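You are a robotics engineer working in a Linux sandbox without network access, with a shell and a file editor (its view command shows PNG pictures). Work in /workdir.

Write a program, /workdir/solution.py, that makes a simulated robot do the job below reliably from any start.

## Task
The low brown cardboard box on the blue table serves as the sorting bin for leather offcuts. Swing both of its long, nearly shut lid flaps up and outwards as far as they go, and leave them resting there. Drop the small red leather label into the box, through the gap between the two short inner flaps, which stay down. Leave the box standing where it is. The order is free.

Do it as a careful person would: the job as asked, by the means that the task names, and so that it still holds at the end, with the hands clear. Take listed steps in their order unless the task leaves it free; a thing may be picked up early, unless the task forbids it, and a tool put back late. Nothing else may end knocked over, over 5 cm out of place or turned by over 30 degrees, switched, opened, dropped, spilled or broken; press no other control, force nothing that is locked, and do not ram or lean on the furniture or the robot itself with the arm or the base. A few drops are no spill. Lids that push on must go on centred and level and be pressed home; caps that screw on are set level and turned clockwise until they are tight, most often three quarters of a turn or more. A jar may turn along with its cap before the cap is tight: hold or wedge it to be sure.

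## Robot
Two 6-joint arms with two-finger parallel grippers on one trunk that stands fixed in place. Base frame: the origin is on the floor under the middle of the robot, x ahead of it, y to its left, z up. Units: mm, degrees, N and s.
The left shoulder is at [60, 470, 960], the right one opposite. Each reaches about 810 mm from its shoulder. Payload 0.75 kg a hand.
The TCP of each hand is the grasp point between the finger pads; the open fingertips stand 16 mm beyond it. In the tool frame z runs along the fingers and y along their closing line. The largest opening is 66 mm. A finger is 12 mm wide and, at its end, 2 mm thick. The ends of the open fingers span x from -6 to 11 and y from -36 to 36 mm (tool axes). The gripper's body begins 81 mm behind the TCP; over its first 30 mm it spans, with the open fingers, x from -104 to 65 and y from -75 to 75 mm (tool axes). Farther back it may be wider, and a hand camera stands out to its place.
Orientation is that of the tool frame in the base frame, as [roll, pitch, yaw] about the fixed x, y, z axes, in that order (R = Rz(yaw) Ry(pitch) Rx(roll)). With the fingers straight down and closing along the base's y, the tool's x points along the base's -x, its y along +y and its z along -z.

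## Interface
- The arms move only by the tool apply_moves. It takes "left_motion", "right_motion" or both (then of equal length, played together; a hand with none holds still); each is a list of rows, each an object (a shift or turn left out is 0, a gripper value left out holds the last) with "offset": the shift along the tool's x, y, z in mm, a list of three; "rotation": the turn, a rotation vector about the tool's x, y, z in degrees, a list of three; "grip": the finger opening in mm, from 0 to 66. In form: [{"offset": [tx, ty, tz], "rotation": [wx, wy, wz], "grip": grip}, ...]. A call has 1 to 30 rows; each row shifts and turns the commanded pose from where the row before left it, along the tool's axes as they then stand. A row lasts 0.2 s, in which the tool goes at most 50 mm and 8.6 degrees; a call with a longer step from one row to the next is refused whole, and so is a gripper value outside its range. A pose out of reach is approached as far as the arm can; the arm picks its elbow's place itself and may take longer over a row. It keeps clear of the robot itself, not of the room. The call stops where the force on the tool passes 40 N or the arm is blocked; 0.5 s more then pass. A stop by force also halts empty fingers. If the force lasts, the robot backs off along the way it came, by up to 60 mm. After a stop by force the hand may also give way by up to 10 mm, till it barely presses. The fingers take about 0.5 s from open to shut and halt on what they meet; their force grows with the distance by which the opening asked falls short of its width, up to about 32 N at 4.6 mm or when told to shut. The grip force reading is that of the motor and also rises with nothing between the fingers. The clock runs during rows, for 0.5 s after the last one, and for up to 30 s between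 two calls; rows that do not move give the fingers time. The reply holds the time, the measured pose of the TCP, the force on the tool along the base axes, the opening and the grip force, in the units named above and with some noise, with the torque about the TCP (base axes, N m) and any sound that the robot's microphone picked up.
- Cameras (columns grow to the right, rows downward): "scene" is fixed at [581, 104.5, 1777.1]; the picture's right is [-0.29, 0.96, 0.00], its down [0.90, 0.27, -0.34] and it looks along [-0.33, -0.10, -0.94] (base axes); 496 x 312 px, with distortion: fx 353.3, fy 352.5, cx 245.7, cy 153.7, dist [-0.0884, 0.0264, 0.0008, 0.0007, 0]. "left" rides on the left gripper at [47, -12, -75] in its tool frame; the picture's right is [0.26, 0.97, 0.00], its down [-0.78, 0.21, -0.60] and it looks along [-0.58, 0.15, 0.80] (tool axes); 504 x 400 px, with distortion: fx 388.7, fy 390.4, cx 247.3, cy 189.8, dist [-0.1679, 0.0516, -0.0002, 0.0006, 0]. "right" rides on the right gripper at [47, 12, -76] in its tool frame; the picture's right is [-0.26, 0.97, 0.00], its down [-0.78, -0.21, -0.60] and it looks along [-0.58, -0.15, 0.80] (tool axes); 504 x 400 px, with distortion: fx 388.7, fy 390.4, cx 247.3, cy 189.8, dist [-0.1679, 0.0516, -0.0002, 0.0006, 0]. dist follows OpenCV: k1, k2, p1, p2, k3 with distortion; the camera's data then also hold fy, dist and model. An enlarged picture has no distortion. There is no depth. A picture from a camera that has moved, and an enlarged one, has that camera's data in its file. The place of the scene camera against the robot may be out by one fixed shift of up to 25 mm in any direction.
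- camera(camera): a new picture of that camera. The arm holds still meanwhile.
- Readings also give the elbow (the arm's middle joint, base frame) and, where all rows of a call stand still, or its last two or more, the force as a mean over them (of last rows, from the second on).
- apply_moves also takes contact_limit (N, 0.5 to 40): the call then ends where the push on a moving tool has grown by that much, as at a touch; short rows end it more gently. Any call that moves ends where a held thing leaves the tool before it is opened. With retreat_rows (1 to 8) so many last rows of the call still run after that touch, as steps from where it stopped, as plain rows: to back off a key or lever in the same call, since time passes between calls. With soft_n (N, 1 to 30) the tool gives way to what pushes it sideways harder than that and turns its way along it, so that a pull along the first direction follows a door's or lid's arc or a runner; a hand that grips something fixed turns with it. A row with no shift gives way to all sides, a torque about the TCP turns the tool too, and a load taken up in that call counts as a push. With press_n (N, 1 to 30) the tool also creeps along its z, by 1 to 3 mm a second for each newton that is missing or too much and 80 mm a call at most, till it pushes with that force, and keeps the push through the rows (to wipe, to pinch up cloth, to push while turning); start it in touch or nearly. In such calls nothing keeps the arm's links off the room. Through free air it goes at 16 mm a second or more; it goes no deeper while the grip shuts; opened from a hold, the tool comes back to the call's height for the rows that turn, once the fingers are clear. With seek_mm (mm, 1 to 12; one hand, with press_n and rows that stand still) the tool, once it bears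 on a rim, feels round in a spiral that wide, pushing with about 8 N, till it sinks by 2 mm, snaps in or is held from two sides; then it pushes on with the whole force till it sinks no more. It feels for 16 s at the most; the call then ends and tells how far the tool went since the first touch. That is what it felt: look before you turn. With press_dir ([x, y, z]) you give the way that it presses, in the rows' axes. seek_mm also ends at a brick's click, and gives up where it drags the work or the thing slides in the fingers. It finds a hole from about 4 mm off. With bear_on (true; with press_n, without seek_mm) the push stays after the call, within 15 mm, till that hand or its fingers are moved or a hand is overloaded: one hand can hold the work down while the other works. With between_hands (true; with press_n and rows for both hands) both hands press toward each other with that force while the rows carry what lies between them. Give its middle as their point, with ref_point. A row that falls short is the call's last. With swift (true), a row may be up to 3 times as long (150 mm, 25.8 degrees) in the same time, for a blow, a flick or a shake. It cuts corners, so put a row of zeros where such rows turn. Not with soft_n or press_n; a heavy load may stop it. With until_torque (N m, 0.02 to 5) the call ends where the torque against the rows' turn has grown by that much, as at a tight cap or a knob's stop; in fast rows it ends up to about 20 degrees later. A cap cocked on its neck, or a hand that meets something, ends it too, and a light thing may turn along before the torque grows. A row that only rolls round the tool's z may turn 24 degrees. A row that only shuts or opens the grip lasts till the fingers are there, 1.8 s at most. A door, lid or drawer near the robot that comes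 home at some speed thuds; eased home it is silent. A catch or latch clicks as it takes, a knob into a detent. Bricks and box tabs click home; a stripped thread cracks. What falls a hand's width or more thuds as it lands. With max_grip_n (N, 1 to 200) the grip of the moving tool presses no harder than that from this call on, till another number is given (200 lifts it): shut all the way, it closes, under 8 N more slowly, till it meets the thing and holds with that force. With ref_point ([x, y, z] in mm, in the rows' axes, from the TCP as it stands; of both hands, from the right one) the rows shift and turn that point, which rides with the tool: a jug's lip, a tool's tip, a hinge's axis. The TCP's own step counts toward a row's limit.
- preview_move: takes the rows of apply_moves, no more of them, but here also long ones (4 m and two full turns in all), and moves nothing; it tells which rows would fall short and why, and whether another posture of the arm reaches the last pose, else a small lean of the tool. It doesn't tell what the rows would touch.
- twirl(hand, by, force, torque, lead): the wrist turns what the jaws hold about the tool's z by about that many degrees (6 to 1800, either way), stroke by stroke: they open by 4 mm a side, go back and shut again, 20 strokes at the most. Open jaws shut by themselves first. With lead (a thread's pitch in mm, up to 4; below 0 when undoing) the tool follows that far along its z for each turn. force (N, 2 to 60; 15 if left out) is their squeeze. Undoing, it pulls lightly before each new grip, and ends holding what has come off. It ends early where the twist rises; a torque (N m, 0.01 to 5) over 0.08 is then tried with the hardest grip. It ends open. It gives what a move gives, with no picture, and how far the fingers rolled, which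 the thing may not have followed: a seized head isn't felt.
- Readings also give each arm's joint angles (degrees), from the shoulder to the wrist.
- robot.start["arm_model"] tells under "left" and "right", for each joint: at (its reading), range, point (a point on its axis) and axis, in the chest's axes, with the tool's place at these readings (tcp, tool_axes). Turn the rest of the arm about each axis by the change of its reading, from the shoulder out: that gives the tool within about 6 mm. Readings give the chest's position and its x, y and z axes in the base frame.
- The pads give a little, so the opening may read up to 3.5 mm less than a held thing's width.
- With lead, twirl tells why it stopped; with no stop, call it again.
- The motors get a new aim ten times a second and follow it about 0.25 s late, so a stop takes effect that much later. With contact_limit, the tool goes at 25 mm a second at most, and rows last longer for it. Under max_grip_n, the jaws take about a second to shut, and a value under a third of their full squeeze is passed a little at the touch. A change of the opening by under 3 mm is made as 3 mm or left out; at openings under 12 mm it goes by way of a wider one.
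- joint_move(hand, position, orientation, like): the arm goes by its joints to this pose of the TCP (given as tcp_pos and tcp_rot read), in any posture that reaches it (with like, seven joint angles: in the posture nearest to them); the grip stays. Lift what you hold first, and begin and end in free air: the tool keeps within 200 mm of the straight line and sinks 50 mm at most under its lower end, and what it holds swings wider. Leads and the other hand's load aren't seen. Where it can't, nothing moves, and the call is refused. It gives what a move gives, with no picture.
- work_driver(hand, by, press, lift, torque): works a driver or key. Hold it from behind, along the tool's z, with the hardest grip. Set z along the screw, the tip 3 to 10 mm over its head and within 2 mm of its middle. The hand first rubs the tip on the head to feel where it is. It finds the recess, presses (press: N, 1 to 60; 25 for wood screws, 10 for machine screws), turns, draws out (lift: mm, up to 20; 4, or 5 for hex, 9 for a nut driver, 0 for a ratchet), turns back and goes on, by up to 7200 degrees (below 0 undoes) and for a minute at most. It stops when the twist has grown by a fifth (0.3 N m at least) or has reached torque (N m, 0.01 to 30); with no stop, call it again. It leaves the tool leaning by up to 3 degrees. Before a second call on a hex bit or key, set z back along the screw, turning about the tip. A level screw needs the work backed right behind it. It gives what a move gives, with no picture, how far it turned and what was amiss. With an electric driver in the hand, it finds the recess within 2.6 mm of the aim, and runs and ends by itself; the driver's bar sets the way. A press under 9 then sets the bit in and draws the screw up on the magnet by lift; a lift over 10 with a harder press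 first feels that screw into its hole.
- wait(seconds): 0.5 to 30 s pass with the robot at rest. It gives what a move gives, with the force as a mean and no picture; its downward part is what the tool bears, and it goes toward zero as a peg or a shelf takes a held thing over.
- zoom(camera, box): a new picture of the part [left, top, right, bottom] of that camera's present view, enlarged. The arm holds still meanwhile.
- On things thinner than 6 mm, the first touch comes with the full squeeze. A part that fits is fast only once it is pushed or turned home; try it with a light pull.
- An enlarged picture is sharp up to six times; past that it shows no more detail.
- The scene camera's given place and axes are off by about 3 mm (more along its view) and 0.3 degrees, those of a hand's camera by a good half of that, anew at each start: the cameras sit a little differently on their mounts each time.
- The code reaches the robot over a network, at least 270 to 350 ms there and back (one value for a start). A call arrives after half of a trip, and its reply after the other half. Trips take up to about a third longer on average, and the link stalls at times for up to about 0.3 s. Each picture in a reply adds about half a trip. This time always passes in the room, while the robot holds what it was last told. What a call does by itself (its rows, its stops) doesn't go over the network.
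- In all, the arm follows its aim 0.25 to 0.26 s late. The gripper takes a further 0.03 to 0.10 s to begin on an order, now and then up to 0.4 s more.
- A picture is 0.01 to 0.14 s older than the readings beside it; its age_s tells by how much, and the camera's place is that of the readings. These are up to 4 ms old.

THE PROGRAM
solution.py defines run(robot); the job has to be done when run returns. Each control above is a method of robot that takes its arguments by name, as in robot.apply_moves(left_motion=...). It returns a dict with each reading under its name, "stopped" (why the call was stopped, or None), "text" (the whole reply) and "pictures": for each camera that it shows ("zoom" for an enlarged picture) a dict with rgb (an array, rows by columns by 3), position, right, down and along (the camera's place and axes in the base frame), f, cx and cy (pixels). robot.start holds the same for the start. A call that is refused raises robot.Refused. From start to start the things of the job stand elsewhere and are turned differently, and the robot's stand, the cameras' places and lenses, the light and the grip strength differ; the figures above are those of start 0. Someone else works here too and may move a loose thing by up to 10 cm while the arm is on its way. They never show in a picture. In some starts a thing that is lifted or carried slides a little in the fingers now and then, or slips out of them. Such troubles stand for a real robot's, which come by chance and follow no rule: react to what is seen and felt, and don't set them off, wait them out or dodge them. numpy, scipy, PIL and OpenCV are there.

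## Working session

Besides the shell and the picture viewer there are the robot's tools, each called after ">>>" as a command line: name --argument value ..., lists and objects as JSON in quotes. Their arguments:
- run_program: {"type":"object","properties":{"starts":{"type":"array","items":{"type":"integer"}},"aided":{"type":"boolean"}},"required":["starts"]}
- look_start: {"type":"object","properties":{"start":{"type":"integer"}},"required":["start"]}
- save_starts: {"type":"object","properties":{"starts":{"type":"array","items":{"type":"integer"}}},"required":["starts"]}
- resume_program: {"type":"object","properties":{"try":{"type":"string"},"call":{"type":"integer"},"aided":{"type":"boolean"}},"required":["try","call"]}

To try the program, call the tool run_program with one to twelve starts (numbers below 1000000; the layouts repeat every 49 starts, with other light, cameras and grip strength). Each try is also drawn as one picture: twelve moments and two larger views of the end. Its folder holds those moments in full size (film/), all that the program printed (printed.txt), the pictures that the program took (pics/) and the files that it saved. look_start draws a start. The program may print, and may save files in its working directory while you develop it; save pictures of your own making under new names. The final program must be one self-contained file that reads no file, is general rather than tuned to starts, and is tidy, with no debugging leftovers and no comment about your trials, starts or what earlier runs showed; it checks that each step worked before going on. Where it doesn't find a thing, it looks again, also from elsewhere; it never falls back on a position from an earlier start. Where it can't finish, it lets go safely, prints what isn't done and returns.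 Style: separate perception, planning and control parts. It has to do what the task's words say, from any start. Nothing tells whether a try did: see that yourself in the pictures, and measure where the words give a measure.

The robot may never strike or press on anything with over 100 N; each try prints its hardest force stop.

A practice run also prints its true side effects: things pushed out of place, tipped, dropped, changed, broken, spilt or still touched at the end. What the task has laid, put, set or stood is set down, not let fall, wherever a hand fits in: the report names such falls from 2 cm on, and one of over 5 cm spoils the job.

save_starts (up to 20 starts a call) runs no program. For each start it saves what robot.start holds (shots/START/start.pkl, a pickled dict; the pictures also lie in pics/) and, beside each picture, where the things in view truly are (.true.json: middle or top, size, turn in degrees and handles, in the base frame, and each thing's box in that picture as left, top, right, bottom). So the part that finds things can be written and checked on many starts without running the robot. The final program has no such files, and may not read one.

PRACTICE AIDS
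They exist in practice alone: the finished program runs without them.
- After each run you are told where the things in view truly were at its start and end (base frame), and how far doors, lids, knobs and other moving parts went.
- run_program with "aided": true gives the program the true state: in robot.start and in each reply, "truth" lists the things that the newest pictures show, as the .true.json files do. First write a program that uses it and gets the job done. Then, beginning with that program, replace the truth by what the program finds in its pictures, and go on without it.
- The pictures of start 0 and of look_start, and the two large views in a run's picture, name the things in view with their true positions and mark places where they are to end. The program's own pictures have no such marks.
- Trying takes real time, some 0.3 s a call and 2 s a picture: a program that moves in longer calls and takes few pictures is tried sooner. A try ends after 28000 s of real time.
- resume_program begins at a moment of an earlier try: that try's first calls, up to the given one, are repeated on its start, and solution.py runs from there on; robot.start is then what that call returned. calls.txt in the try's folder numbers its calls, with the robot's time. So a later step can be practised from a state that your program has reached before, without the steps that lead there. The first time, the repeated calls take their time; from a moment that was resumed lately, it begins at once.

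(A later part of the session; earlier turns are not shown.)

>>> run_program --starts '[100,101,102,103,105,107,109,110,112,114,115,116]' --aided true

```text
start 100: the program ran to its end; ended at 177 s after 100 calls; force stops 0; side effects: none; picture: runs/021_start100/film.png
truly, at the start (base frame, mm): cardboard box front flap middle [470.0, -43.0, 947.0], turned to -60.3 degrees (shut -90.0, open 60.0); cardboard box back flap middle [470.0, 95.0, 947.0], turned to -60.3 degrees (shut -90.0, open 60.0); red leather label middle [449.0, -174.0, 821.0], turned 111.0 degrees; cardboard box middle [470.0, 26.0, 866.0], turned 0.0 degrees; cardboard box left flap middle [379.0, 26.0, 912.0], turned to -90.0 degrees (shut -90.0, open 60.0); cardboard box right flap middle [561.0, 26.0, 912.0], turned to -90.0 degrees (shut -90.0, open 60.0)
truly, at the end (base frame, mm): cardboard box front flap middle [470.0, -150.0, 947.0], turned to 60.0 degrees (shut -90.0, open 60.0); cardboard box back flap middle [467.0, 199.0, 947.0], turned to 60.0 degrees (shut -90.0, open 60.0); red leather label middle [456.0, 114.0, 827.0], turned 76.0 degrees; cardboard box middle [468.0, 25.0, 866.0], turned 0.0 degrees; eraser middle [640.0, 516.0, 826.0], turned -55.0 degrees
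truly, parts that move: cardboard box front flap turns from -90 (shut) to 60 (open) degrees: -60.3 at the start, -60.6 to 60 on the way, 60 at the end; cardboard box back flap turns from -90 (shut) to 60 (open) degrees: -60.3 at the start, -60.3 to 60 on the way, 60 at the end; cardboard box left flap turns from -90 (shut) to 60 (open) degrees: -90 at the start, -90 to -90 on the way, -90 at the end; cardboard box right flap turns from -90 (shut) to 60 (open) degrees: -90 at the start, -90 to -90 on the way, -90 at the end; shavings box slides from 0 (shut) to 40 (open) mm: 0 at the start, 0 to 0 on the way, 0 at the end; sharpener crank turns from 0 (shut) to 360 (open) degrees: 0 at the start, 0 to 0 on the way, 0 at the end; silver binder clip arm turns from 0 (shut) to 30 (open) degrees: -0 at the start, -0 to -0 on the way, -0 at the end; black binder clip arm turns from 0 (shut) to 30 (open) degrees: -0 at the start, -0 to -0 on the way, -0 at the end
Setback: the label does not lie flat and in plain view.
Both flaps are open and the label is in the box.

start 101: the program ran to its end; ended at 248 s after 141 calls; force stops 0; side effects: none; picture: runs/021_start101/film.png
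truly, at the start (base frame, mm): cardboard box front flap middle [520.0, -204.0, 947.0], turned to -60.3 degrees (shut -90.0, open 60.0); cardboard box back flap middle [520.0, -66.0, 947.0], turned to -60.3 degrees (shut -90.0, open 60.0); red leather label middle [491.0, -317.0, 821.0], turned 35.0 degrees; cardboard box middle [520.0, -135.0, 866.0], turned 0.0 degrees; cardboard box left flap middle [429.0, -135.0, 912.0], turned to -90.0 degrees (shut -90.0, open 60.0); cardboard box right flap middle [611.0, -135.0, 912.0], turned to -90.0 degrees (shut -90.0, open 60.0); eraser middle [690.0, 355.0, 826.0], turned -55.0 degrees; red pattern weight middle [676.0, 646.0, 847.0], turned -90.0 degrees
truly, at the end (base frame, mm): cardboard box front flap middle [518.0, -310.0, 947.0], turned to 60.0 degrees (shut -90.0, open 60.0); cardboard box back flap middle [519.0, 39.0, 947.0], turned to 60.0 degrees (shut -90.0, open 60.0); red leather label middle [517.0, -95.0, 827.0], turned 89.0 degrees; cardboard box middle [519.0, -136.0, 866.0], turned 0.0 degrees; pattern sheet middle [416.0, 814.0, 820.0], its own corners [[393.0, 1043.0, 820.0], [266.0, 642.0, 816.0], [432.0, 588.0, 820.0], [573.0, 984.0, 820.0]], 100% lying open
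truly, parts that move: cardboard box front flap turns from -90 (shut) to 60 (open) degrees: -60.3 at the start, -62.6 to 60 on the way, 60 at the end; cardboard box back flap turns from -90 (shut) to 60 (open) degrees: -60.3 at the start, -60.3 to 60 on the way, 60 at the end; cardboard box left flap turns from -90 (shut) to 60 (open) degrees: -90 at the start, -90 to -90 on the way, -90 at the end; cardboard box right flap turns from -90 (shut) to 60 (open) degrees: -90 at the start, -90 to -90 on the way, -90 at the end; shavings box slides from 0 (shut) to 40 (open) mm: 0 at the start, 0 to 0 on the way, 0 at the end; sharpener crank turns from 0 (shut) to 360 (open) degrees: 0 at the start, 0 to 0 on the way, 0 at the end
Setback: the right arm stopped early: stopped in row 19 (right hand): the held thing left the tool; the commanded pose is now the measured one.
Setback: the right arm stopped early: stopped in row 7 (right hand): the held thing left the tool; the commanded pose is now the measured one.
Both flaps are open and the label is in the box.

start 102: the program ran to its end; ended at 142 s after 99 calls; force stops 0; side effects: none; picture: runs/021_start102/film.png
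truly, at the start (base frame, mm): cardboard box front flap middle [461.0, -231.0, 947.0], turned to -60.3 degrees (shut -90.0, open 60.0); cardboard box back flap middle [477.0, -93.0, 947.0], turned to -60.3 degrees (shut -90.0, open 60.0); red leather label middle [443.0, -334.0, 821.0], turned -171.0 degrees; cardboard box middle [469.0, -162.0, 866.0], turned -7.0 degrees; cardboard box left flap middle [379.0, -151.0, 912.0], turned to -90.0 degrees (shut -90.0, open 60.0); cardboard box right flap middle [559.0, -173.0, 912.0], turned to -90.0 degrees (shut -90.0, open 60.0); eraser middle [640.0, 355.0, 826.0], turned -55.0 degrees; red pattern weight middle [626.0, 696.0, 847.0], turned -90.0 degrees
truly, at the end (base frame, mm): cardboard box front flap middle [448.0, -336.0, 947.0], turned to 60.0 degrees (shut -90.0, open 60.0); cardboard box back flap middle [490.0, 11.0, 947.0], turned to 60.0 degrees (shut -90.0, open 60.0); red leather label middle [485.0, -105.0, 827.0], turned -86.0 degrees; cardboard box middle [469.0, -163.0, 866.0], turned -7.0 degrees; cardboard box left flap middle [378.0, -152.0, 913.0], turned to -90.0 degrees (shut -90.0, open 60.0)
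truly, parts that move: cardboard box front flap turns from -90 (shut) to 60 (open) degrees: -60.3 at the start, -60.6 to 60 on the way, 60 at the end; cardboard box back flap turns from -90 (shut) to 60 (open) degrees: -60.3 at the start, -60.3 to 60 on the way, 60 at the end; cardboard box left flap turns from -90 (shut) to 60 (open) degrees: -90 at the start, -90 to -90 on the way, -90 at the end; cardboard box right flap turns from -90 (shut) to 60 (open) degrees: -90 at the start, -90 to -90 on the way, -90 at the end; silver binder clip arm turns from 0 (shut) to 30 (open) degrees: -0 at the start, -0 to -0 on the way, -0 at the end; black binder clip arm turns from 0 (shut) to 30 (open) degrees: -0 at the start, -0 to -0 on the way, -0 at the end; shavings box slides from 0 (shut) to 40 (open) mm: 0 at the start, 0 to 0 on the way, 0 at the end; sharpener crank turns from 0 (shut) to 360 (open) degrees: 0 at the start, 0 to 0 on the way, 0 at the end
Both flaps are open and the label is in the box.

start 103: the program ran to its end; ended at 333 s after 190 calls; force stops 0; side effects: none; picture: runs/021_start103/film.png
truly, at the start (base frame, mm): cardboard box front flap middle [504.0, -24.0, 947.0], turned to -60.3 degrees (shut -90.0, open 60.0); cardboard box back flap middle [496.0, 114.0, 947.0], turned to -60.3 degrees (shut -90.0, open 60.0); red leather label middle [469.0, -226.0, 821.0], turned -70.0 degrees; cardboard box middle [500.0, 45.0, 866.0], turned 4.0 degrees; cardboard box left flap middle [409.0, 39.0, 912.0], turned to -90.0 degrees (shut -90.0, open 60.0); cardboard box right flap middle [591.0, 51.0, 912.0], turned to -90.0 degrees (shut -90.0, open 60.0)
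truly, at the end (base frame, mm): cardboard box front flap middle [510.0, -129.0, 947.0], turned to 60.0 degrees (shut -90.0, open 60.0); cardboard box back flap middle [489.0, 220.0, 947.0], turned to 60.0 degrees (shut -90.0, open 60.0); red leather label middle [505.0, 124.0, 827.0], turned 92.0 degrees; cardboard box middle [500.0, 45.0, 866.0], turned 4.0 degrees
truly, parts that move: cardboard box front flap turns from -90 (shut) to 60 (open) degrees: -60.3 at the start, -61.9 to 60 on the way, 60 at the end; cardboard box back flap turns from -90 (shut) to 60 (open) degrees: -60.3 at the start, -60.3 to 60 on the way, 60 at the end; cardboard box left flap turns from -90 (shut) to 60 (open) degrees: -90 at the start, -90 to -90 on the way, -90 at the end; cardboard box right flap turns from -90 (shut) to 60 (open) degrees: -90 at the start, -90 to -90 on the way, -90 at the end; shavings box slides from 0 (shut) to 40 (open) mm: 0 at the start, 0 to 0 on the way, 0 at the end; sharpener crank turns from 0 (shut) to 360 (open) degrees: 0 at the start, 0 to 0 on the way, 0 at the end; black binder clip arm turns from 0 (shut) to 30 (open) degrees: -0 at the start, -0 to -0 on the way, -0 at the end; silver binder clip arm turns from 0 (shut) to 30 (open) degrees: -0 at the start, -0 to -0 on the way, -0 at the end
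Setback: the label does not lie flat and in plain view.
Setback: the right arm stopped early: stopped in row 6 (right hand): the held thing left the tool; the commanded pose is now the measured one.
Setback: the right arm stopped early: stopped in row 20 (right hand): the held thing left the tool; the commanded pose is now the measured one.
Both flaps are open and the label is in the box.

start 105: the program ran to its end; ended at 153 s after 95 calls; force stops 0; side effects: none; picture: runs/021_start105/film.png
truly, at the start (base frame, mm): cardboard box front flap middle [484.0, 7.0, 947.0], turned to -60.3 degrees (shut -90.0, open 60.0); cardboard box back flap middle [484.0, 145.0, 947.0], turned to -60.3 degrees (shut -90.0, open 60.0); red leather label middle [452.0, -265.0, 821.0], turned 92.0 degrees; cardboard box middle [484.0, 76.0, 866.0], turned 0.0 degrees; cardboard box left flap middle [393.0, 76.0, 912.0], turned to -90.0 degrees (shut -90.0, open 60.0); cardboard box right flap middle [575.0, 76.0, 912.0], turned to -90.0 degrees (shut -90.0, open 60.0)
truly, at the end (base frame, mm): cardboard box front flap middle [482.0, -96.0, 947.0], turned to 60.0 degrees (shut -90.0, open 60.0); cardboard box back flap middle [484.0, 253.0, 947.0], turned to 60.0 degrees (shut -90.0, open 60.0); red leather label middle [479.0, 73.0, 827.0], turned 93.0 degrees; cardboard box middle [483.0, 79.0, 866.0], turned 0.0 degrees; eraser middle [640.0, 498.0, 826.0], turned -55.0 degrees
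truly, parts that move: cardboard box front flap turns from -90 (shut) to 60 (open) degrees: -60.3 at the start, -60.6 to 60 on the way, 60 at the end; cardboard box back flap turns from -90 (shut) to 60 (open) degrees: -60.3 at the start, -60.3 to 60 on the way, 60 at the end; cardboard box left flap turns from -90 (shut) to 60 (open) degrees: -90 at the start, -90 to -90 on the way, -90 at the end; cardboard box right flap turns from -90 (shut) to 60 (open) degrees: -90 at the start, -90 to -90 on the way, -90 at the end; silver binder clip arm turns from 0 (shut) to 30 (open) degrees: -0 at the start, -0 to -0 on the way, -0 at the end; shavings box slides from 0 (shut) to 40 (open) mm: 0 at the start, 0 to 0 on the way, 0 at the end; sharpener crank turns from 0 (shut) to 360 (open) degrees: 0 at the start, 0 to 0 on the way, 0 at the end; black binder clip arm turns from 0 (shut) to 30 (open) degrees: -0 at the start, -0 to -0 on the way, -0 at the end
Both flaps are open and the label is in the box.

start 107: the program ran to its end; ended at 177 s after 94 calls; force stops 0; side effects: none; picture: runs/021_start107/film.png
truly, at the start (base frame, mm): cardboard box front flap middle [520.0, -89.0, 947.0], turned to -60.3 degrees (shut -90.0, open 60.0); cardboard box back flap middle [520.0, 50.0, 947.0], turned to -60.3 degrees (shut -90.0, open 60.0); red leather label middle [499.0, -196.0, 821.0], turned -32.0 degrees; cardboard box middle [520.0, -19.0, 866.0], turned 0.0 degrees; cardboard box left flap middle [429.0, -19.0, 912.0], turned to -90.0 degrees (shut -90.0, open 60.0); cardboard box right flap middle [611.0, -19.0, 912.0], turned to -90.0 degrees (shut -90.0, open 60.0)
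truly, at the end (base frame, mm): cardboard box front flap middle [519.0, -194.0, 947.0], turned to 60.0 degrees (shut -90.0, open 60.0); cardboard box back flap middle [519.0, 155.0, 947.0], turned to 60.0 degrees (shut -90.0, open 60.0); red leather label middle [559.0, 50.0, 827.0], turned 9.0 degrees; cardboard box middle [519.0, -20.0, 866.0], turned 0.0 degrees
truly, parts that move: cardboard box front flap turns from -90 (shut) to 60 (open) degrees: -60.3 at the start, -60.6 to 60 on the way, 60 at the end; cardboard box back flap turns from -90 (shut) to 60 (open) degrees: -60.3 at the start, -60.3 to 60 on the way, 60 at the end; cardboard box left flap turns from -90 (shut) to 60 (open) degrees: -90 at the start, -90 to -90 on the way, -90 at the end; cardboard box right flap turns from -90 (shut) to 60 (open) degrees: -90 at the start, -90 to -90 on the way, -90 at the end; silver binder clip arm turns from 0 (shut) to 30 (open) degrees: -0 at the start, -0 to -0 on the way, -0 at the end; black binder clip arm turns from 0 (shut) to 30 (open) degrees: -0 at the start, -0 to -0 on the way, -0 at the end; shavings box slides from 0 (shut) to 40 (open) mm: 0 at the start, 0 to 0 on the way, 0 at the end
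Both flaps are open and the label is in the box.

start 109: the program ran to its end; ended at 155 s after 88 calls; force stops 0; side effects: none; picture: runs/021_start109/film.png
truly, at the start (base frame, mm): cardboard box front flap middle [470.0, -63.0, 947.0], turned to -60.3 degrees (shut -90.0, open 60.0); cardboard box back flap middle [470.0, 76.0, 947.0], turned to -60.3 degrees (shut -90.0, open 60.0); red leather label middle [468.0, -341.0, 821.0], turned -21.0 degrees; cardboard box middle [470.0, 7.0, 866.0], turned 0.0 degrees; cardboard box left flap middle [379.0, 7.0, 912.0], turned to -90.0 degrees (shut -90.0, open 60.0); cardboard box right flap middle [561.0, 7.0, 912.0], turned to -90.0 degrees (shut -90.0, open 60.0)
truly, at the end (base frame, mm): cardboard box front flap middle [468.0, -166.0, 947.0], turned to 60.0 degrees (shut -90.0, open 60.0); cardboard box back flap middle [469.0, 183.0, 947.0], turned to 60.0 degrees (shut -90.0, open 60.0); red leather label middle [468.0, 76.0, 827.0], turned -94.0 degrees; cardboard box middle [468.0, 8.0, 866.0], turned 0.0 degrees; eraser middle [640.0, 497.0, 826.0], turned -55.0 degrees
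truly, parts that move: cardboard box front flap turns from -90 (shut) to 60 (open) degrees: -60.3 at the start, -60.6 to 60 on the way, 60 at the end; cardboard box back flap turns from -90 (shut) to 60 (open) degrees: -60.3 at the start, -60.3 to 60 on the way, 60 at the end; cardboard box left flap turns from -90 (shut) to 60 (open) degrees: -90 at the start, -90 to -90 on the way, -90 at the end; cardboard box right flap turns from -90 (shut) to 60 (open) degrees: -90 at the start, -90 to -90 on the way, -90 at the end; shavings box slides from 0 (shut) to 40 (open) mm: 0 at the start, 0 to 0 on the way, 0 at the end; silver binder clip arm turns from 0 (shut) to 30 (open) degrees: -0 at the start, -0 to -0 on the way, -0 at the end; black binder clip arm turns from 0 (shut) to 30 (open) degrees: -0 at the start, -0 to -0 on the way, -0 at the end
Both flaps are open and the label is in the box.

start 110: the program ran to its end; ended at 195 s after 105 calls; force stops 0; side effects: none; picture: runs/021_start110/film.png
truly, at the start (base frame, mm): cardboard box front flap middle [496.0, -37.0, 947.0], turned to -60.3 degrees (shut -90.0, open 60.0); cardboard box back flap middle [518.0, 99.0, 947.0], turned to -60.3 degrees (shut -90.0, open 60.0); red leather label middle [487.0, -183.0, 821.0], turned 156.0 degrees; cardboard box middle [507.0, 31.0, 866.0], turned -10.0 degrees; cardboard box left flap middle [417.0, 46.0, 912.0], turned to -90.0 degrees (shut -90.0, open 60.0); cardboard box right flap middle [597.0, 16.0, 912.0], turned to -90.0 degrees (shut -90.0, open 60.0)
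truly, at the end (base frame, mm): cardboard box front flap middle [474.0, -137.0, 947.0], turned to 60.0 degrees (shut -90.0, open 60.0); cardboard box back flap middle [536.0, 206.0, 947.0], turned to 60.0 degrees (shut -90.0, open 60.0); red leather label middle [516.0, 83.0, 827.0], turned 98.0 degrees; cardboard box middle [505.0, 34.0, 866.0], turned -10.0 degrees
truly, parts that move: cardboard box front flap turns from -90 (shut) to 60 (open) degrees: -60.3 at the start, -60.6 to 60 on the way, 60 at the end; cardboard box back flap turns from -90 (shut) to 60 (open) degrees: -60.3 at the start, -60.3 to 60 on the way, 60 at the end; cardboard box left flap turns from -90 (shut) to 60 (open) degrees: -90 at the start, -90 to -90 on the way, -90 at the end; cardboard box right flap turns from -90 (shut) to 60 (open) degrees: -90 at the start, -90 to -90 on the way, -90 at the end; shavings box slides from 0 (shut) to 40 (open) mm: 0 at the start, 0 to 0 on the way, 0 at the end; sharpener crank turns from 0 (shut) to 360 (open) degrees: 0 at the start, 0 to 0 on the way, 0 at the end; silver binder clip arm turns from 0 (shut) to 30 (open) degrees: -0 at the start, -0 to -0 on the way, -0 at the end
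Setback: the label does not lie flat and in plain view.
Both flaps are open and the label is in the box.

start 112: the program ran to its end; ended at 167 s after 94 calls; force stops 0; side effects: none; picture: runs/021_start112/film.png
truly, at the start (base frame, mm): cardboard box front flap middle [520.0, -61.0, 947.0], turned to -60.3 degrees (shut -90.0, open 60.0); cardboard box back flap middle [520.0, 78.0, 947.0], turned to -60.3 degrees (shut -90.0, open 60.0); red leather label middle [495.0, -164.0, 821.0], turned -11.0 degrees; cardboard box middle [520.0, 9.0, 866.0], turned 0.0 degrees; cardboard box left flap middle [429.0, 9.0, 912.0], turned to -90.0 degrees (shut -90.0, open 60.0); cardboard box right flap middle [611.0, 9.0, 912.0], turned to -90.0 degrees (shut -90.0, open 60.0)
truly, at the end (base frame, mm): 
truly, parts that move: cardboard box front flap turns from -90 (shut) to 60 (open) degrees: -60.3 at the start, -60.6 to 60 on the way, 60 at the end; cardboard box back flap turns from -90 (shut) to 60 (open) degrees: -60.3 at the start, -60.3 to 60 on the way, 60 at the end; cardboard box left flap turns from -90 (shut) to 60 (open) degrees: -90 at the start, -90 to -90 on the way, -90 at the end; cardboard box right flap turns from -90 (shut) to 60 (open) degrees: -90 at the start, -90 to -90 on the way, -90 at the end; shavings box slides from 0 (shut) to 40 (open) mm: 0 at the start, 0 to 0 on the way, 0 at the end; sharpener crank turns from 0 (shut) to 360 (open) degrees: 0 at the start, 0 to 0 on the way, 0 at the end; silver binder clip arm turns from 0 (shut) to 30 (open) degrees: -0 at the start, -0 to -0 on the way, -0 at the end; black binder clip arm turns from 0 (shut) to 30 (open) degrees: -0 at the start, -0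 to -0 on the way, -0 at the end
Both flaps are open and the label is in the box.

start 114: the program ran to its end; ended at 205 s after 103 calls; force stops 0; side effects: none; picture: runs/021_start114/film.png
truly, at the start (base frame, mm): cardboard box front flap middle [478.0, -19.0, 947.0], turned to -60.3 degrees (shut -90.0, open 60.0); cardboard box back flap middle [452.0, 117.0, 947.0], turned to -60.3 degrees (shut -90.0, open 60.0); red leather label middle [455.0, -195.0, 821.0], turned 86.0 degrees; cardboard box middle [465.0, 49.0, 866.0], turned 11.0 degrees; cardboard box left flap middle [376.0, 32.0, 912.0], turned to -90.0 degrees (shut -90.0, open 60.0); cardboard box right flap middle [554.0, 66.0, 912.0], turned to -90.0 degrees (shut -90.0, open 60.0)
truly, at the end (base frame, mm): cardboard box front flap middle [497.0, -122.0, 947.0], turned to 60.0 degrees (shut -90.0, open 60.0); cardboard box back flap middle [432.0, 220.0, 947.0], turned to 60.0 degrees (shut -90.0, open 60.0); red leather label middle [474.0, 118.0, 827.0], turned -71.0 degrees; cardboard box middle [465.0, 49.0, 866.0], turned 11.0 degrees
truly, parts that move: cardboard box front flap turns from -90 (shut) to 60 (open) degrees: -60.3 at the start, -60.7 to 60 on the way, 60 at the end; cardboard box back flap turns from -90 (shut) to 60 (open) degrees: -60.3 at the start, -60.3 to 60 on the way, 60 at the end; cardboard box left flap turns from -90 (shut) to 60 (open) degrees: -90 at the start, -90 to -90 on the way, -90 at the end; cardboard box right flap turns from -90 (shut) to 60 (open) degrees: -90 at the start, -90 to -90 on the way, -90 at the end; sharpener crank turns from 0 (shut) to 360 (open) degrees: 0 at the start, 0 to 0 on the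 way, 0 at the end; shavings box slides from 0 (shut) to 40 (open) mm: 0 at the start, 0 to 0 on the way, 0 at the end; silver binder clip arm turns from 0 (shut) to 30 (open) degrees: -0 at the start, -0 to -0 on the way, -0 at the end; black binder clip arm turns from 0 (shut) to 30 (open) degrees: -0 at the start, -0 to -0 on the way, -0 at the end
Setback: the label does not lie flat and in plain view.
Both flaps are open and the label is in the box.

start 115: the program ran to its end; ended at 142 s after 88 calls; force stops 0; side effects: none; picture: runs/021_start115/film.png
truly, at the start (base frame, mm): cardboard box front flap middle [470.0, -127.0, 947.0], turned to -60.3 degrees (shut -90.0, open 60.0); cardboard box back flap middle [470.0, 11.0, 947.0], turned to -60.3 degrees (shut -90.0, open 60.0); red leather label middle [440.0, -274.0, 821.0], turned 22.0 degrees; cardboard box middle [470.0, -58.0, 866.0], turned 0.0 degrees; cardboard box left flap middle [379.0, -58.0, 912.0], turned to -90.0 degrees (shut -90.0, open 60.0); cardboard box right flap middle [561.0, -58.0, 912.0], turned to -90.0 degrees (shut -90.0, open 60.0)
truly, at the end (base frame, mm): cardboard box front flap middle [469.0, -233.0, 947.0], turned to 60.0 degrees (shut -90.0, open 60.0); cardboard box back flap middle [470.0, 116.0, 947.0], turned to 60.0 degrees (shut -90.0, open 60.0); red leather label middle [469.0, 5.0, 827.0], turned -91.0 degrees; cardboard box middle [469.0, -58.0, 866.0], turned 0.0 degrees; eraser middle [640.0, 432.0, 826.0], turned -55.0 degrees; red pattern weight middle [626.0, 696.0, 847.0], turned -90.0 degrees
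truly, parts that move: cardboard box front flap turns from -90 (shut) to 60 (open) degrees: -60.3 at the start, -60.6 to 60 on the way, 60 at the end; cardboard box back flap turns from -90 (shut) to 60 (open) degrees: -60.3 at the start, -60.3 to 60 on the way, 60 at the end; cardboard box left flap turns from -90 (shut) to 60 (open) degrees: -90 at the start, -90 to -90 on the way, -90 at the end; cardboard box right flap turns from -90 (shut) to 60 (open) degrees: -90 at the start, -90 to -90 on the way, -90 at the end; shavings box slides from 0 (shut) to 40 (open) mm: 0 at the start, 0 to 0 on the way, 0 at the end
Both flaps are open and the label is in the box.

start 116: the program ran to its end; ended at 141 s after 86 calls; force stops 0; side effects: none; picture: runs/021_start116/film.png
truly, at the start (base frame, mm): cardboard box front flap middle [476.0, -183.0, 947.0], turned to -60.3 degrees (shut -90.0, open 60.0); cardboard box back flap middle [486.0, -45.0, 947.0], turned to -60.3 degrees (shut -90.0, open 60.0); red leather label middle [474.0, -301.0, 821.0], turned 68.0 degrees; cardboard box middle [481.0, -114.0, 866.0], turned -4.0 degrees; cardboard box left flap middle [390.0, -108.0, 912.0], turned to -90.0 degrees (shut -90.0, open 60.0); cardboard box right flap middle [572.0, -120.0, 912.0], turned to -90.0 degrees (shut -90.0, open 60.0)
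truly, at the end (base frame, mm): cardboard box front flap middle [468.0, -289.0, 947.0], turned to 60.0 degrees (shut -90.0, open 60.0); cardboard box back flap middle [493.0, 59.0, 947.0], turned to 60.0 degrees (shut -90.0, open 60.0); red leather label middle [485.0, -54.0, 827.0], turned 86.0 degrees; cardboard box middle [480.0, -115.0, 866.0], turned -4.0 degrees; eraser middle [640.0, 450.0, 826.0], turned -55.0 degrees
truly, parts that move: cardboard box front flap turns from -90 (shut) to 60 (open) degrees: -60.3 at the start, -60.6 to 60 on the way, 60 at the end; cardboard box back flap turns from -90 (shut) to 60 (open) degrees: -60.3 at the start, -60.3 to 60 on the way, 60 at the end; cardboard box left flap turns from -90 (shut) to 60 (open) degrees: -90 at the start, -90 to -90 on the way, -90 at the end; cardboard box right flap turns from -90 (shut) to 60 (open) degrees: -90 at the start, -90 to -90 on the way, -90 at the end; silver binder clip arm turns from 0 (shut) to 30 (open) degrees: -0 at the start, -0 to -0 on the way, -0 at the end; shavings box slides from 0 (shut) to 40 (open) mm: 0 at the start, 0 to 0 on the way, 0 at the end; sharpener crank turns from 0 (shut) to 360 (open) degrees: 0 at the start, 0 to 0 on the way, 0 at the end
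Both flaps are open and the label is in the box.
```

```bash
cd /workdir && python rep.py 021
```

```text
== 021_start100 
   [6] [-21 -200 1] 111 t0 s7 flap G0/-10 ![41]the label does not lie flat and in plain view  
   [43] [-99 -228 1] 110 t0 s4 G0/0 ?T 
   [73] [-12 90 7] 75 t180 sFalse flap 
   end:  box [468 25 866] 0.0 t0 L 60.0 R 60.0 lab [456 114 827] 76.0 t180
== 021_start101 
   [6] [-29 -182 1] 35 t0 s11 flap G90/20 slip 
   [56] [-28 -178 1] 123 t0 s2 G180/20 slip 
   [81] [16 -249 1] 122 t0 s0 G0/0 ?T 
   [111] [-2 42 7] 89 t0 sFalse flap 
   end:  box [519 -136 866] 0.0 t0 L 60.0 R 60.0 lab [517 -95 827] 89.0 t0
== 021_start102 
   [6] [-5 -174 1] -164 t0 s12 flap G90/20 ?T 
   [69] [9 59 7] -79 t0 sFalse flap 
   end:  box [469 -163 866] -7.0 t0 L 60.0 R 60.0 lab [485 -105 827] -86.0 t0
== 021_start103 
   [6] [-50 -268 1] -74 t0 s9 flap 
   [41] [-44 -270 1] -73 t0 s11 G0/0 ![49]the label does not lie flat and in plain view  
   [51] [-96 -255 1] -76 t0 s11 G0/0 slip 
   [78] [-95 -203 1] -77 t0 s11 G0/-5 slip 
   [104] [109 -154 1] -160 t180 s11 D60/30 ?T 
   [127] [48 -262 1] -158 t180 s12 G0/0 ?T 
   [162] [10 78 7] 89 t180 sFalse flap 
   end:  box [500 45 866] 4.0 t0 L 60.0 R 60.0 lab [505 124 827] 92.0 t180
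== 021_start105 
   [6] [-32 -341 1] 92 t0 s14 flap 
   [35] [-31 -345 1] 92 t0 s3 flap G0/0 ?T 
   [95] [-4 -6 7] 93 t0 sFalse 
   end:  box [483 79 866] 0.0 t0 L 60.0 R 60.0 lab [479 73 827] 93.0 t0
== 021_start107 
   [6] [-21 -177 1] -32 t0 s11 flap G90/25 ?F 
   [62] [40 69 7] 9 t0 sFalse ?T flap 
   end:  box [519 -20 866] 0.0 t0 L 60.0 R 60.0 lab [559 50 827] 9.0 t0
== 021_start109 
   [6] [-2 -348 1] -21 t0 s13 flap 
   [30] [5 -350 1] -20 t0 s4 G0/0 ?T 
   [60] [-1 68 7] -93 t0 sFalse flap 
   end:  box [468 8 866] 0.0 t0 L 60.0 R 60.0 lab [468 76 827] -94.0 t0
== 021_start110 
   [6] [17 -214 1] 166 t0 s7 flap 
   [36] [19 -218 1] 166 t0 s3 G180/0 ![45]the label does not lie flat and in plain view  
   [47] [72 -304 1] 168 t0 s4 G0/0 ?T 
   [79] [2 49 7] 108 t0 sFalse flap 
   end:  box [505 34 866] -10.0 t0 L 60.0 R 60.0 lab [516 83 827] 98.0 t0
== 021_start112 
   [6] [-25 -173 1] -11 t0 s10 flap G270/-20 ?F 
   [60] [-9 78 7] -175 t180 sFalse ?T flap 
   end:  box [519 9 867] 0.0 t0 L 60.0 R 60.0 lab [510 87 828] -175.0 t180
== 021_start114 
   [6] [-56 -238 1] 75 t0 s6 flap 
   [34] [-52 -240 1] 76 t0 s2 G180/0 ![42]the label does not lie flat and in plain view  
   [44] [-44 -169 1] 77 t0 s2 G0/25 ?T 
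   [77] [22 66 7] -81 t0 sFalse flap 
   end:  box [465 49 866] 11.0 t0 L 60.0 R 60.0 lab [474 118 827] -71.0 t0
== 021_start115 
   [6] [-30 -216 1] 22 t0 s6 flap G0/0 ?T 
   [64] [-1 63 7] -91 t0 sFalse flap 
   end:  box [469 -58 866] 0.0 t0 L 60.0 R 60.0 lab [469 5 827] -91.0 t0
== 021_start116 
   [6] [6 -187 1] 72 t0 s10 flap G180/-15 ?T 
   [62] [-0 62 7] 90 t0 sFalse flap 
   end:  box [480 -115 866] -4.0 t0 L 60.0 R 60.0 lab [485 -54 827] 86.0 t0
```

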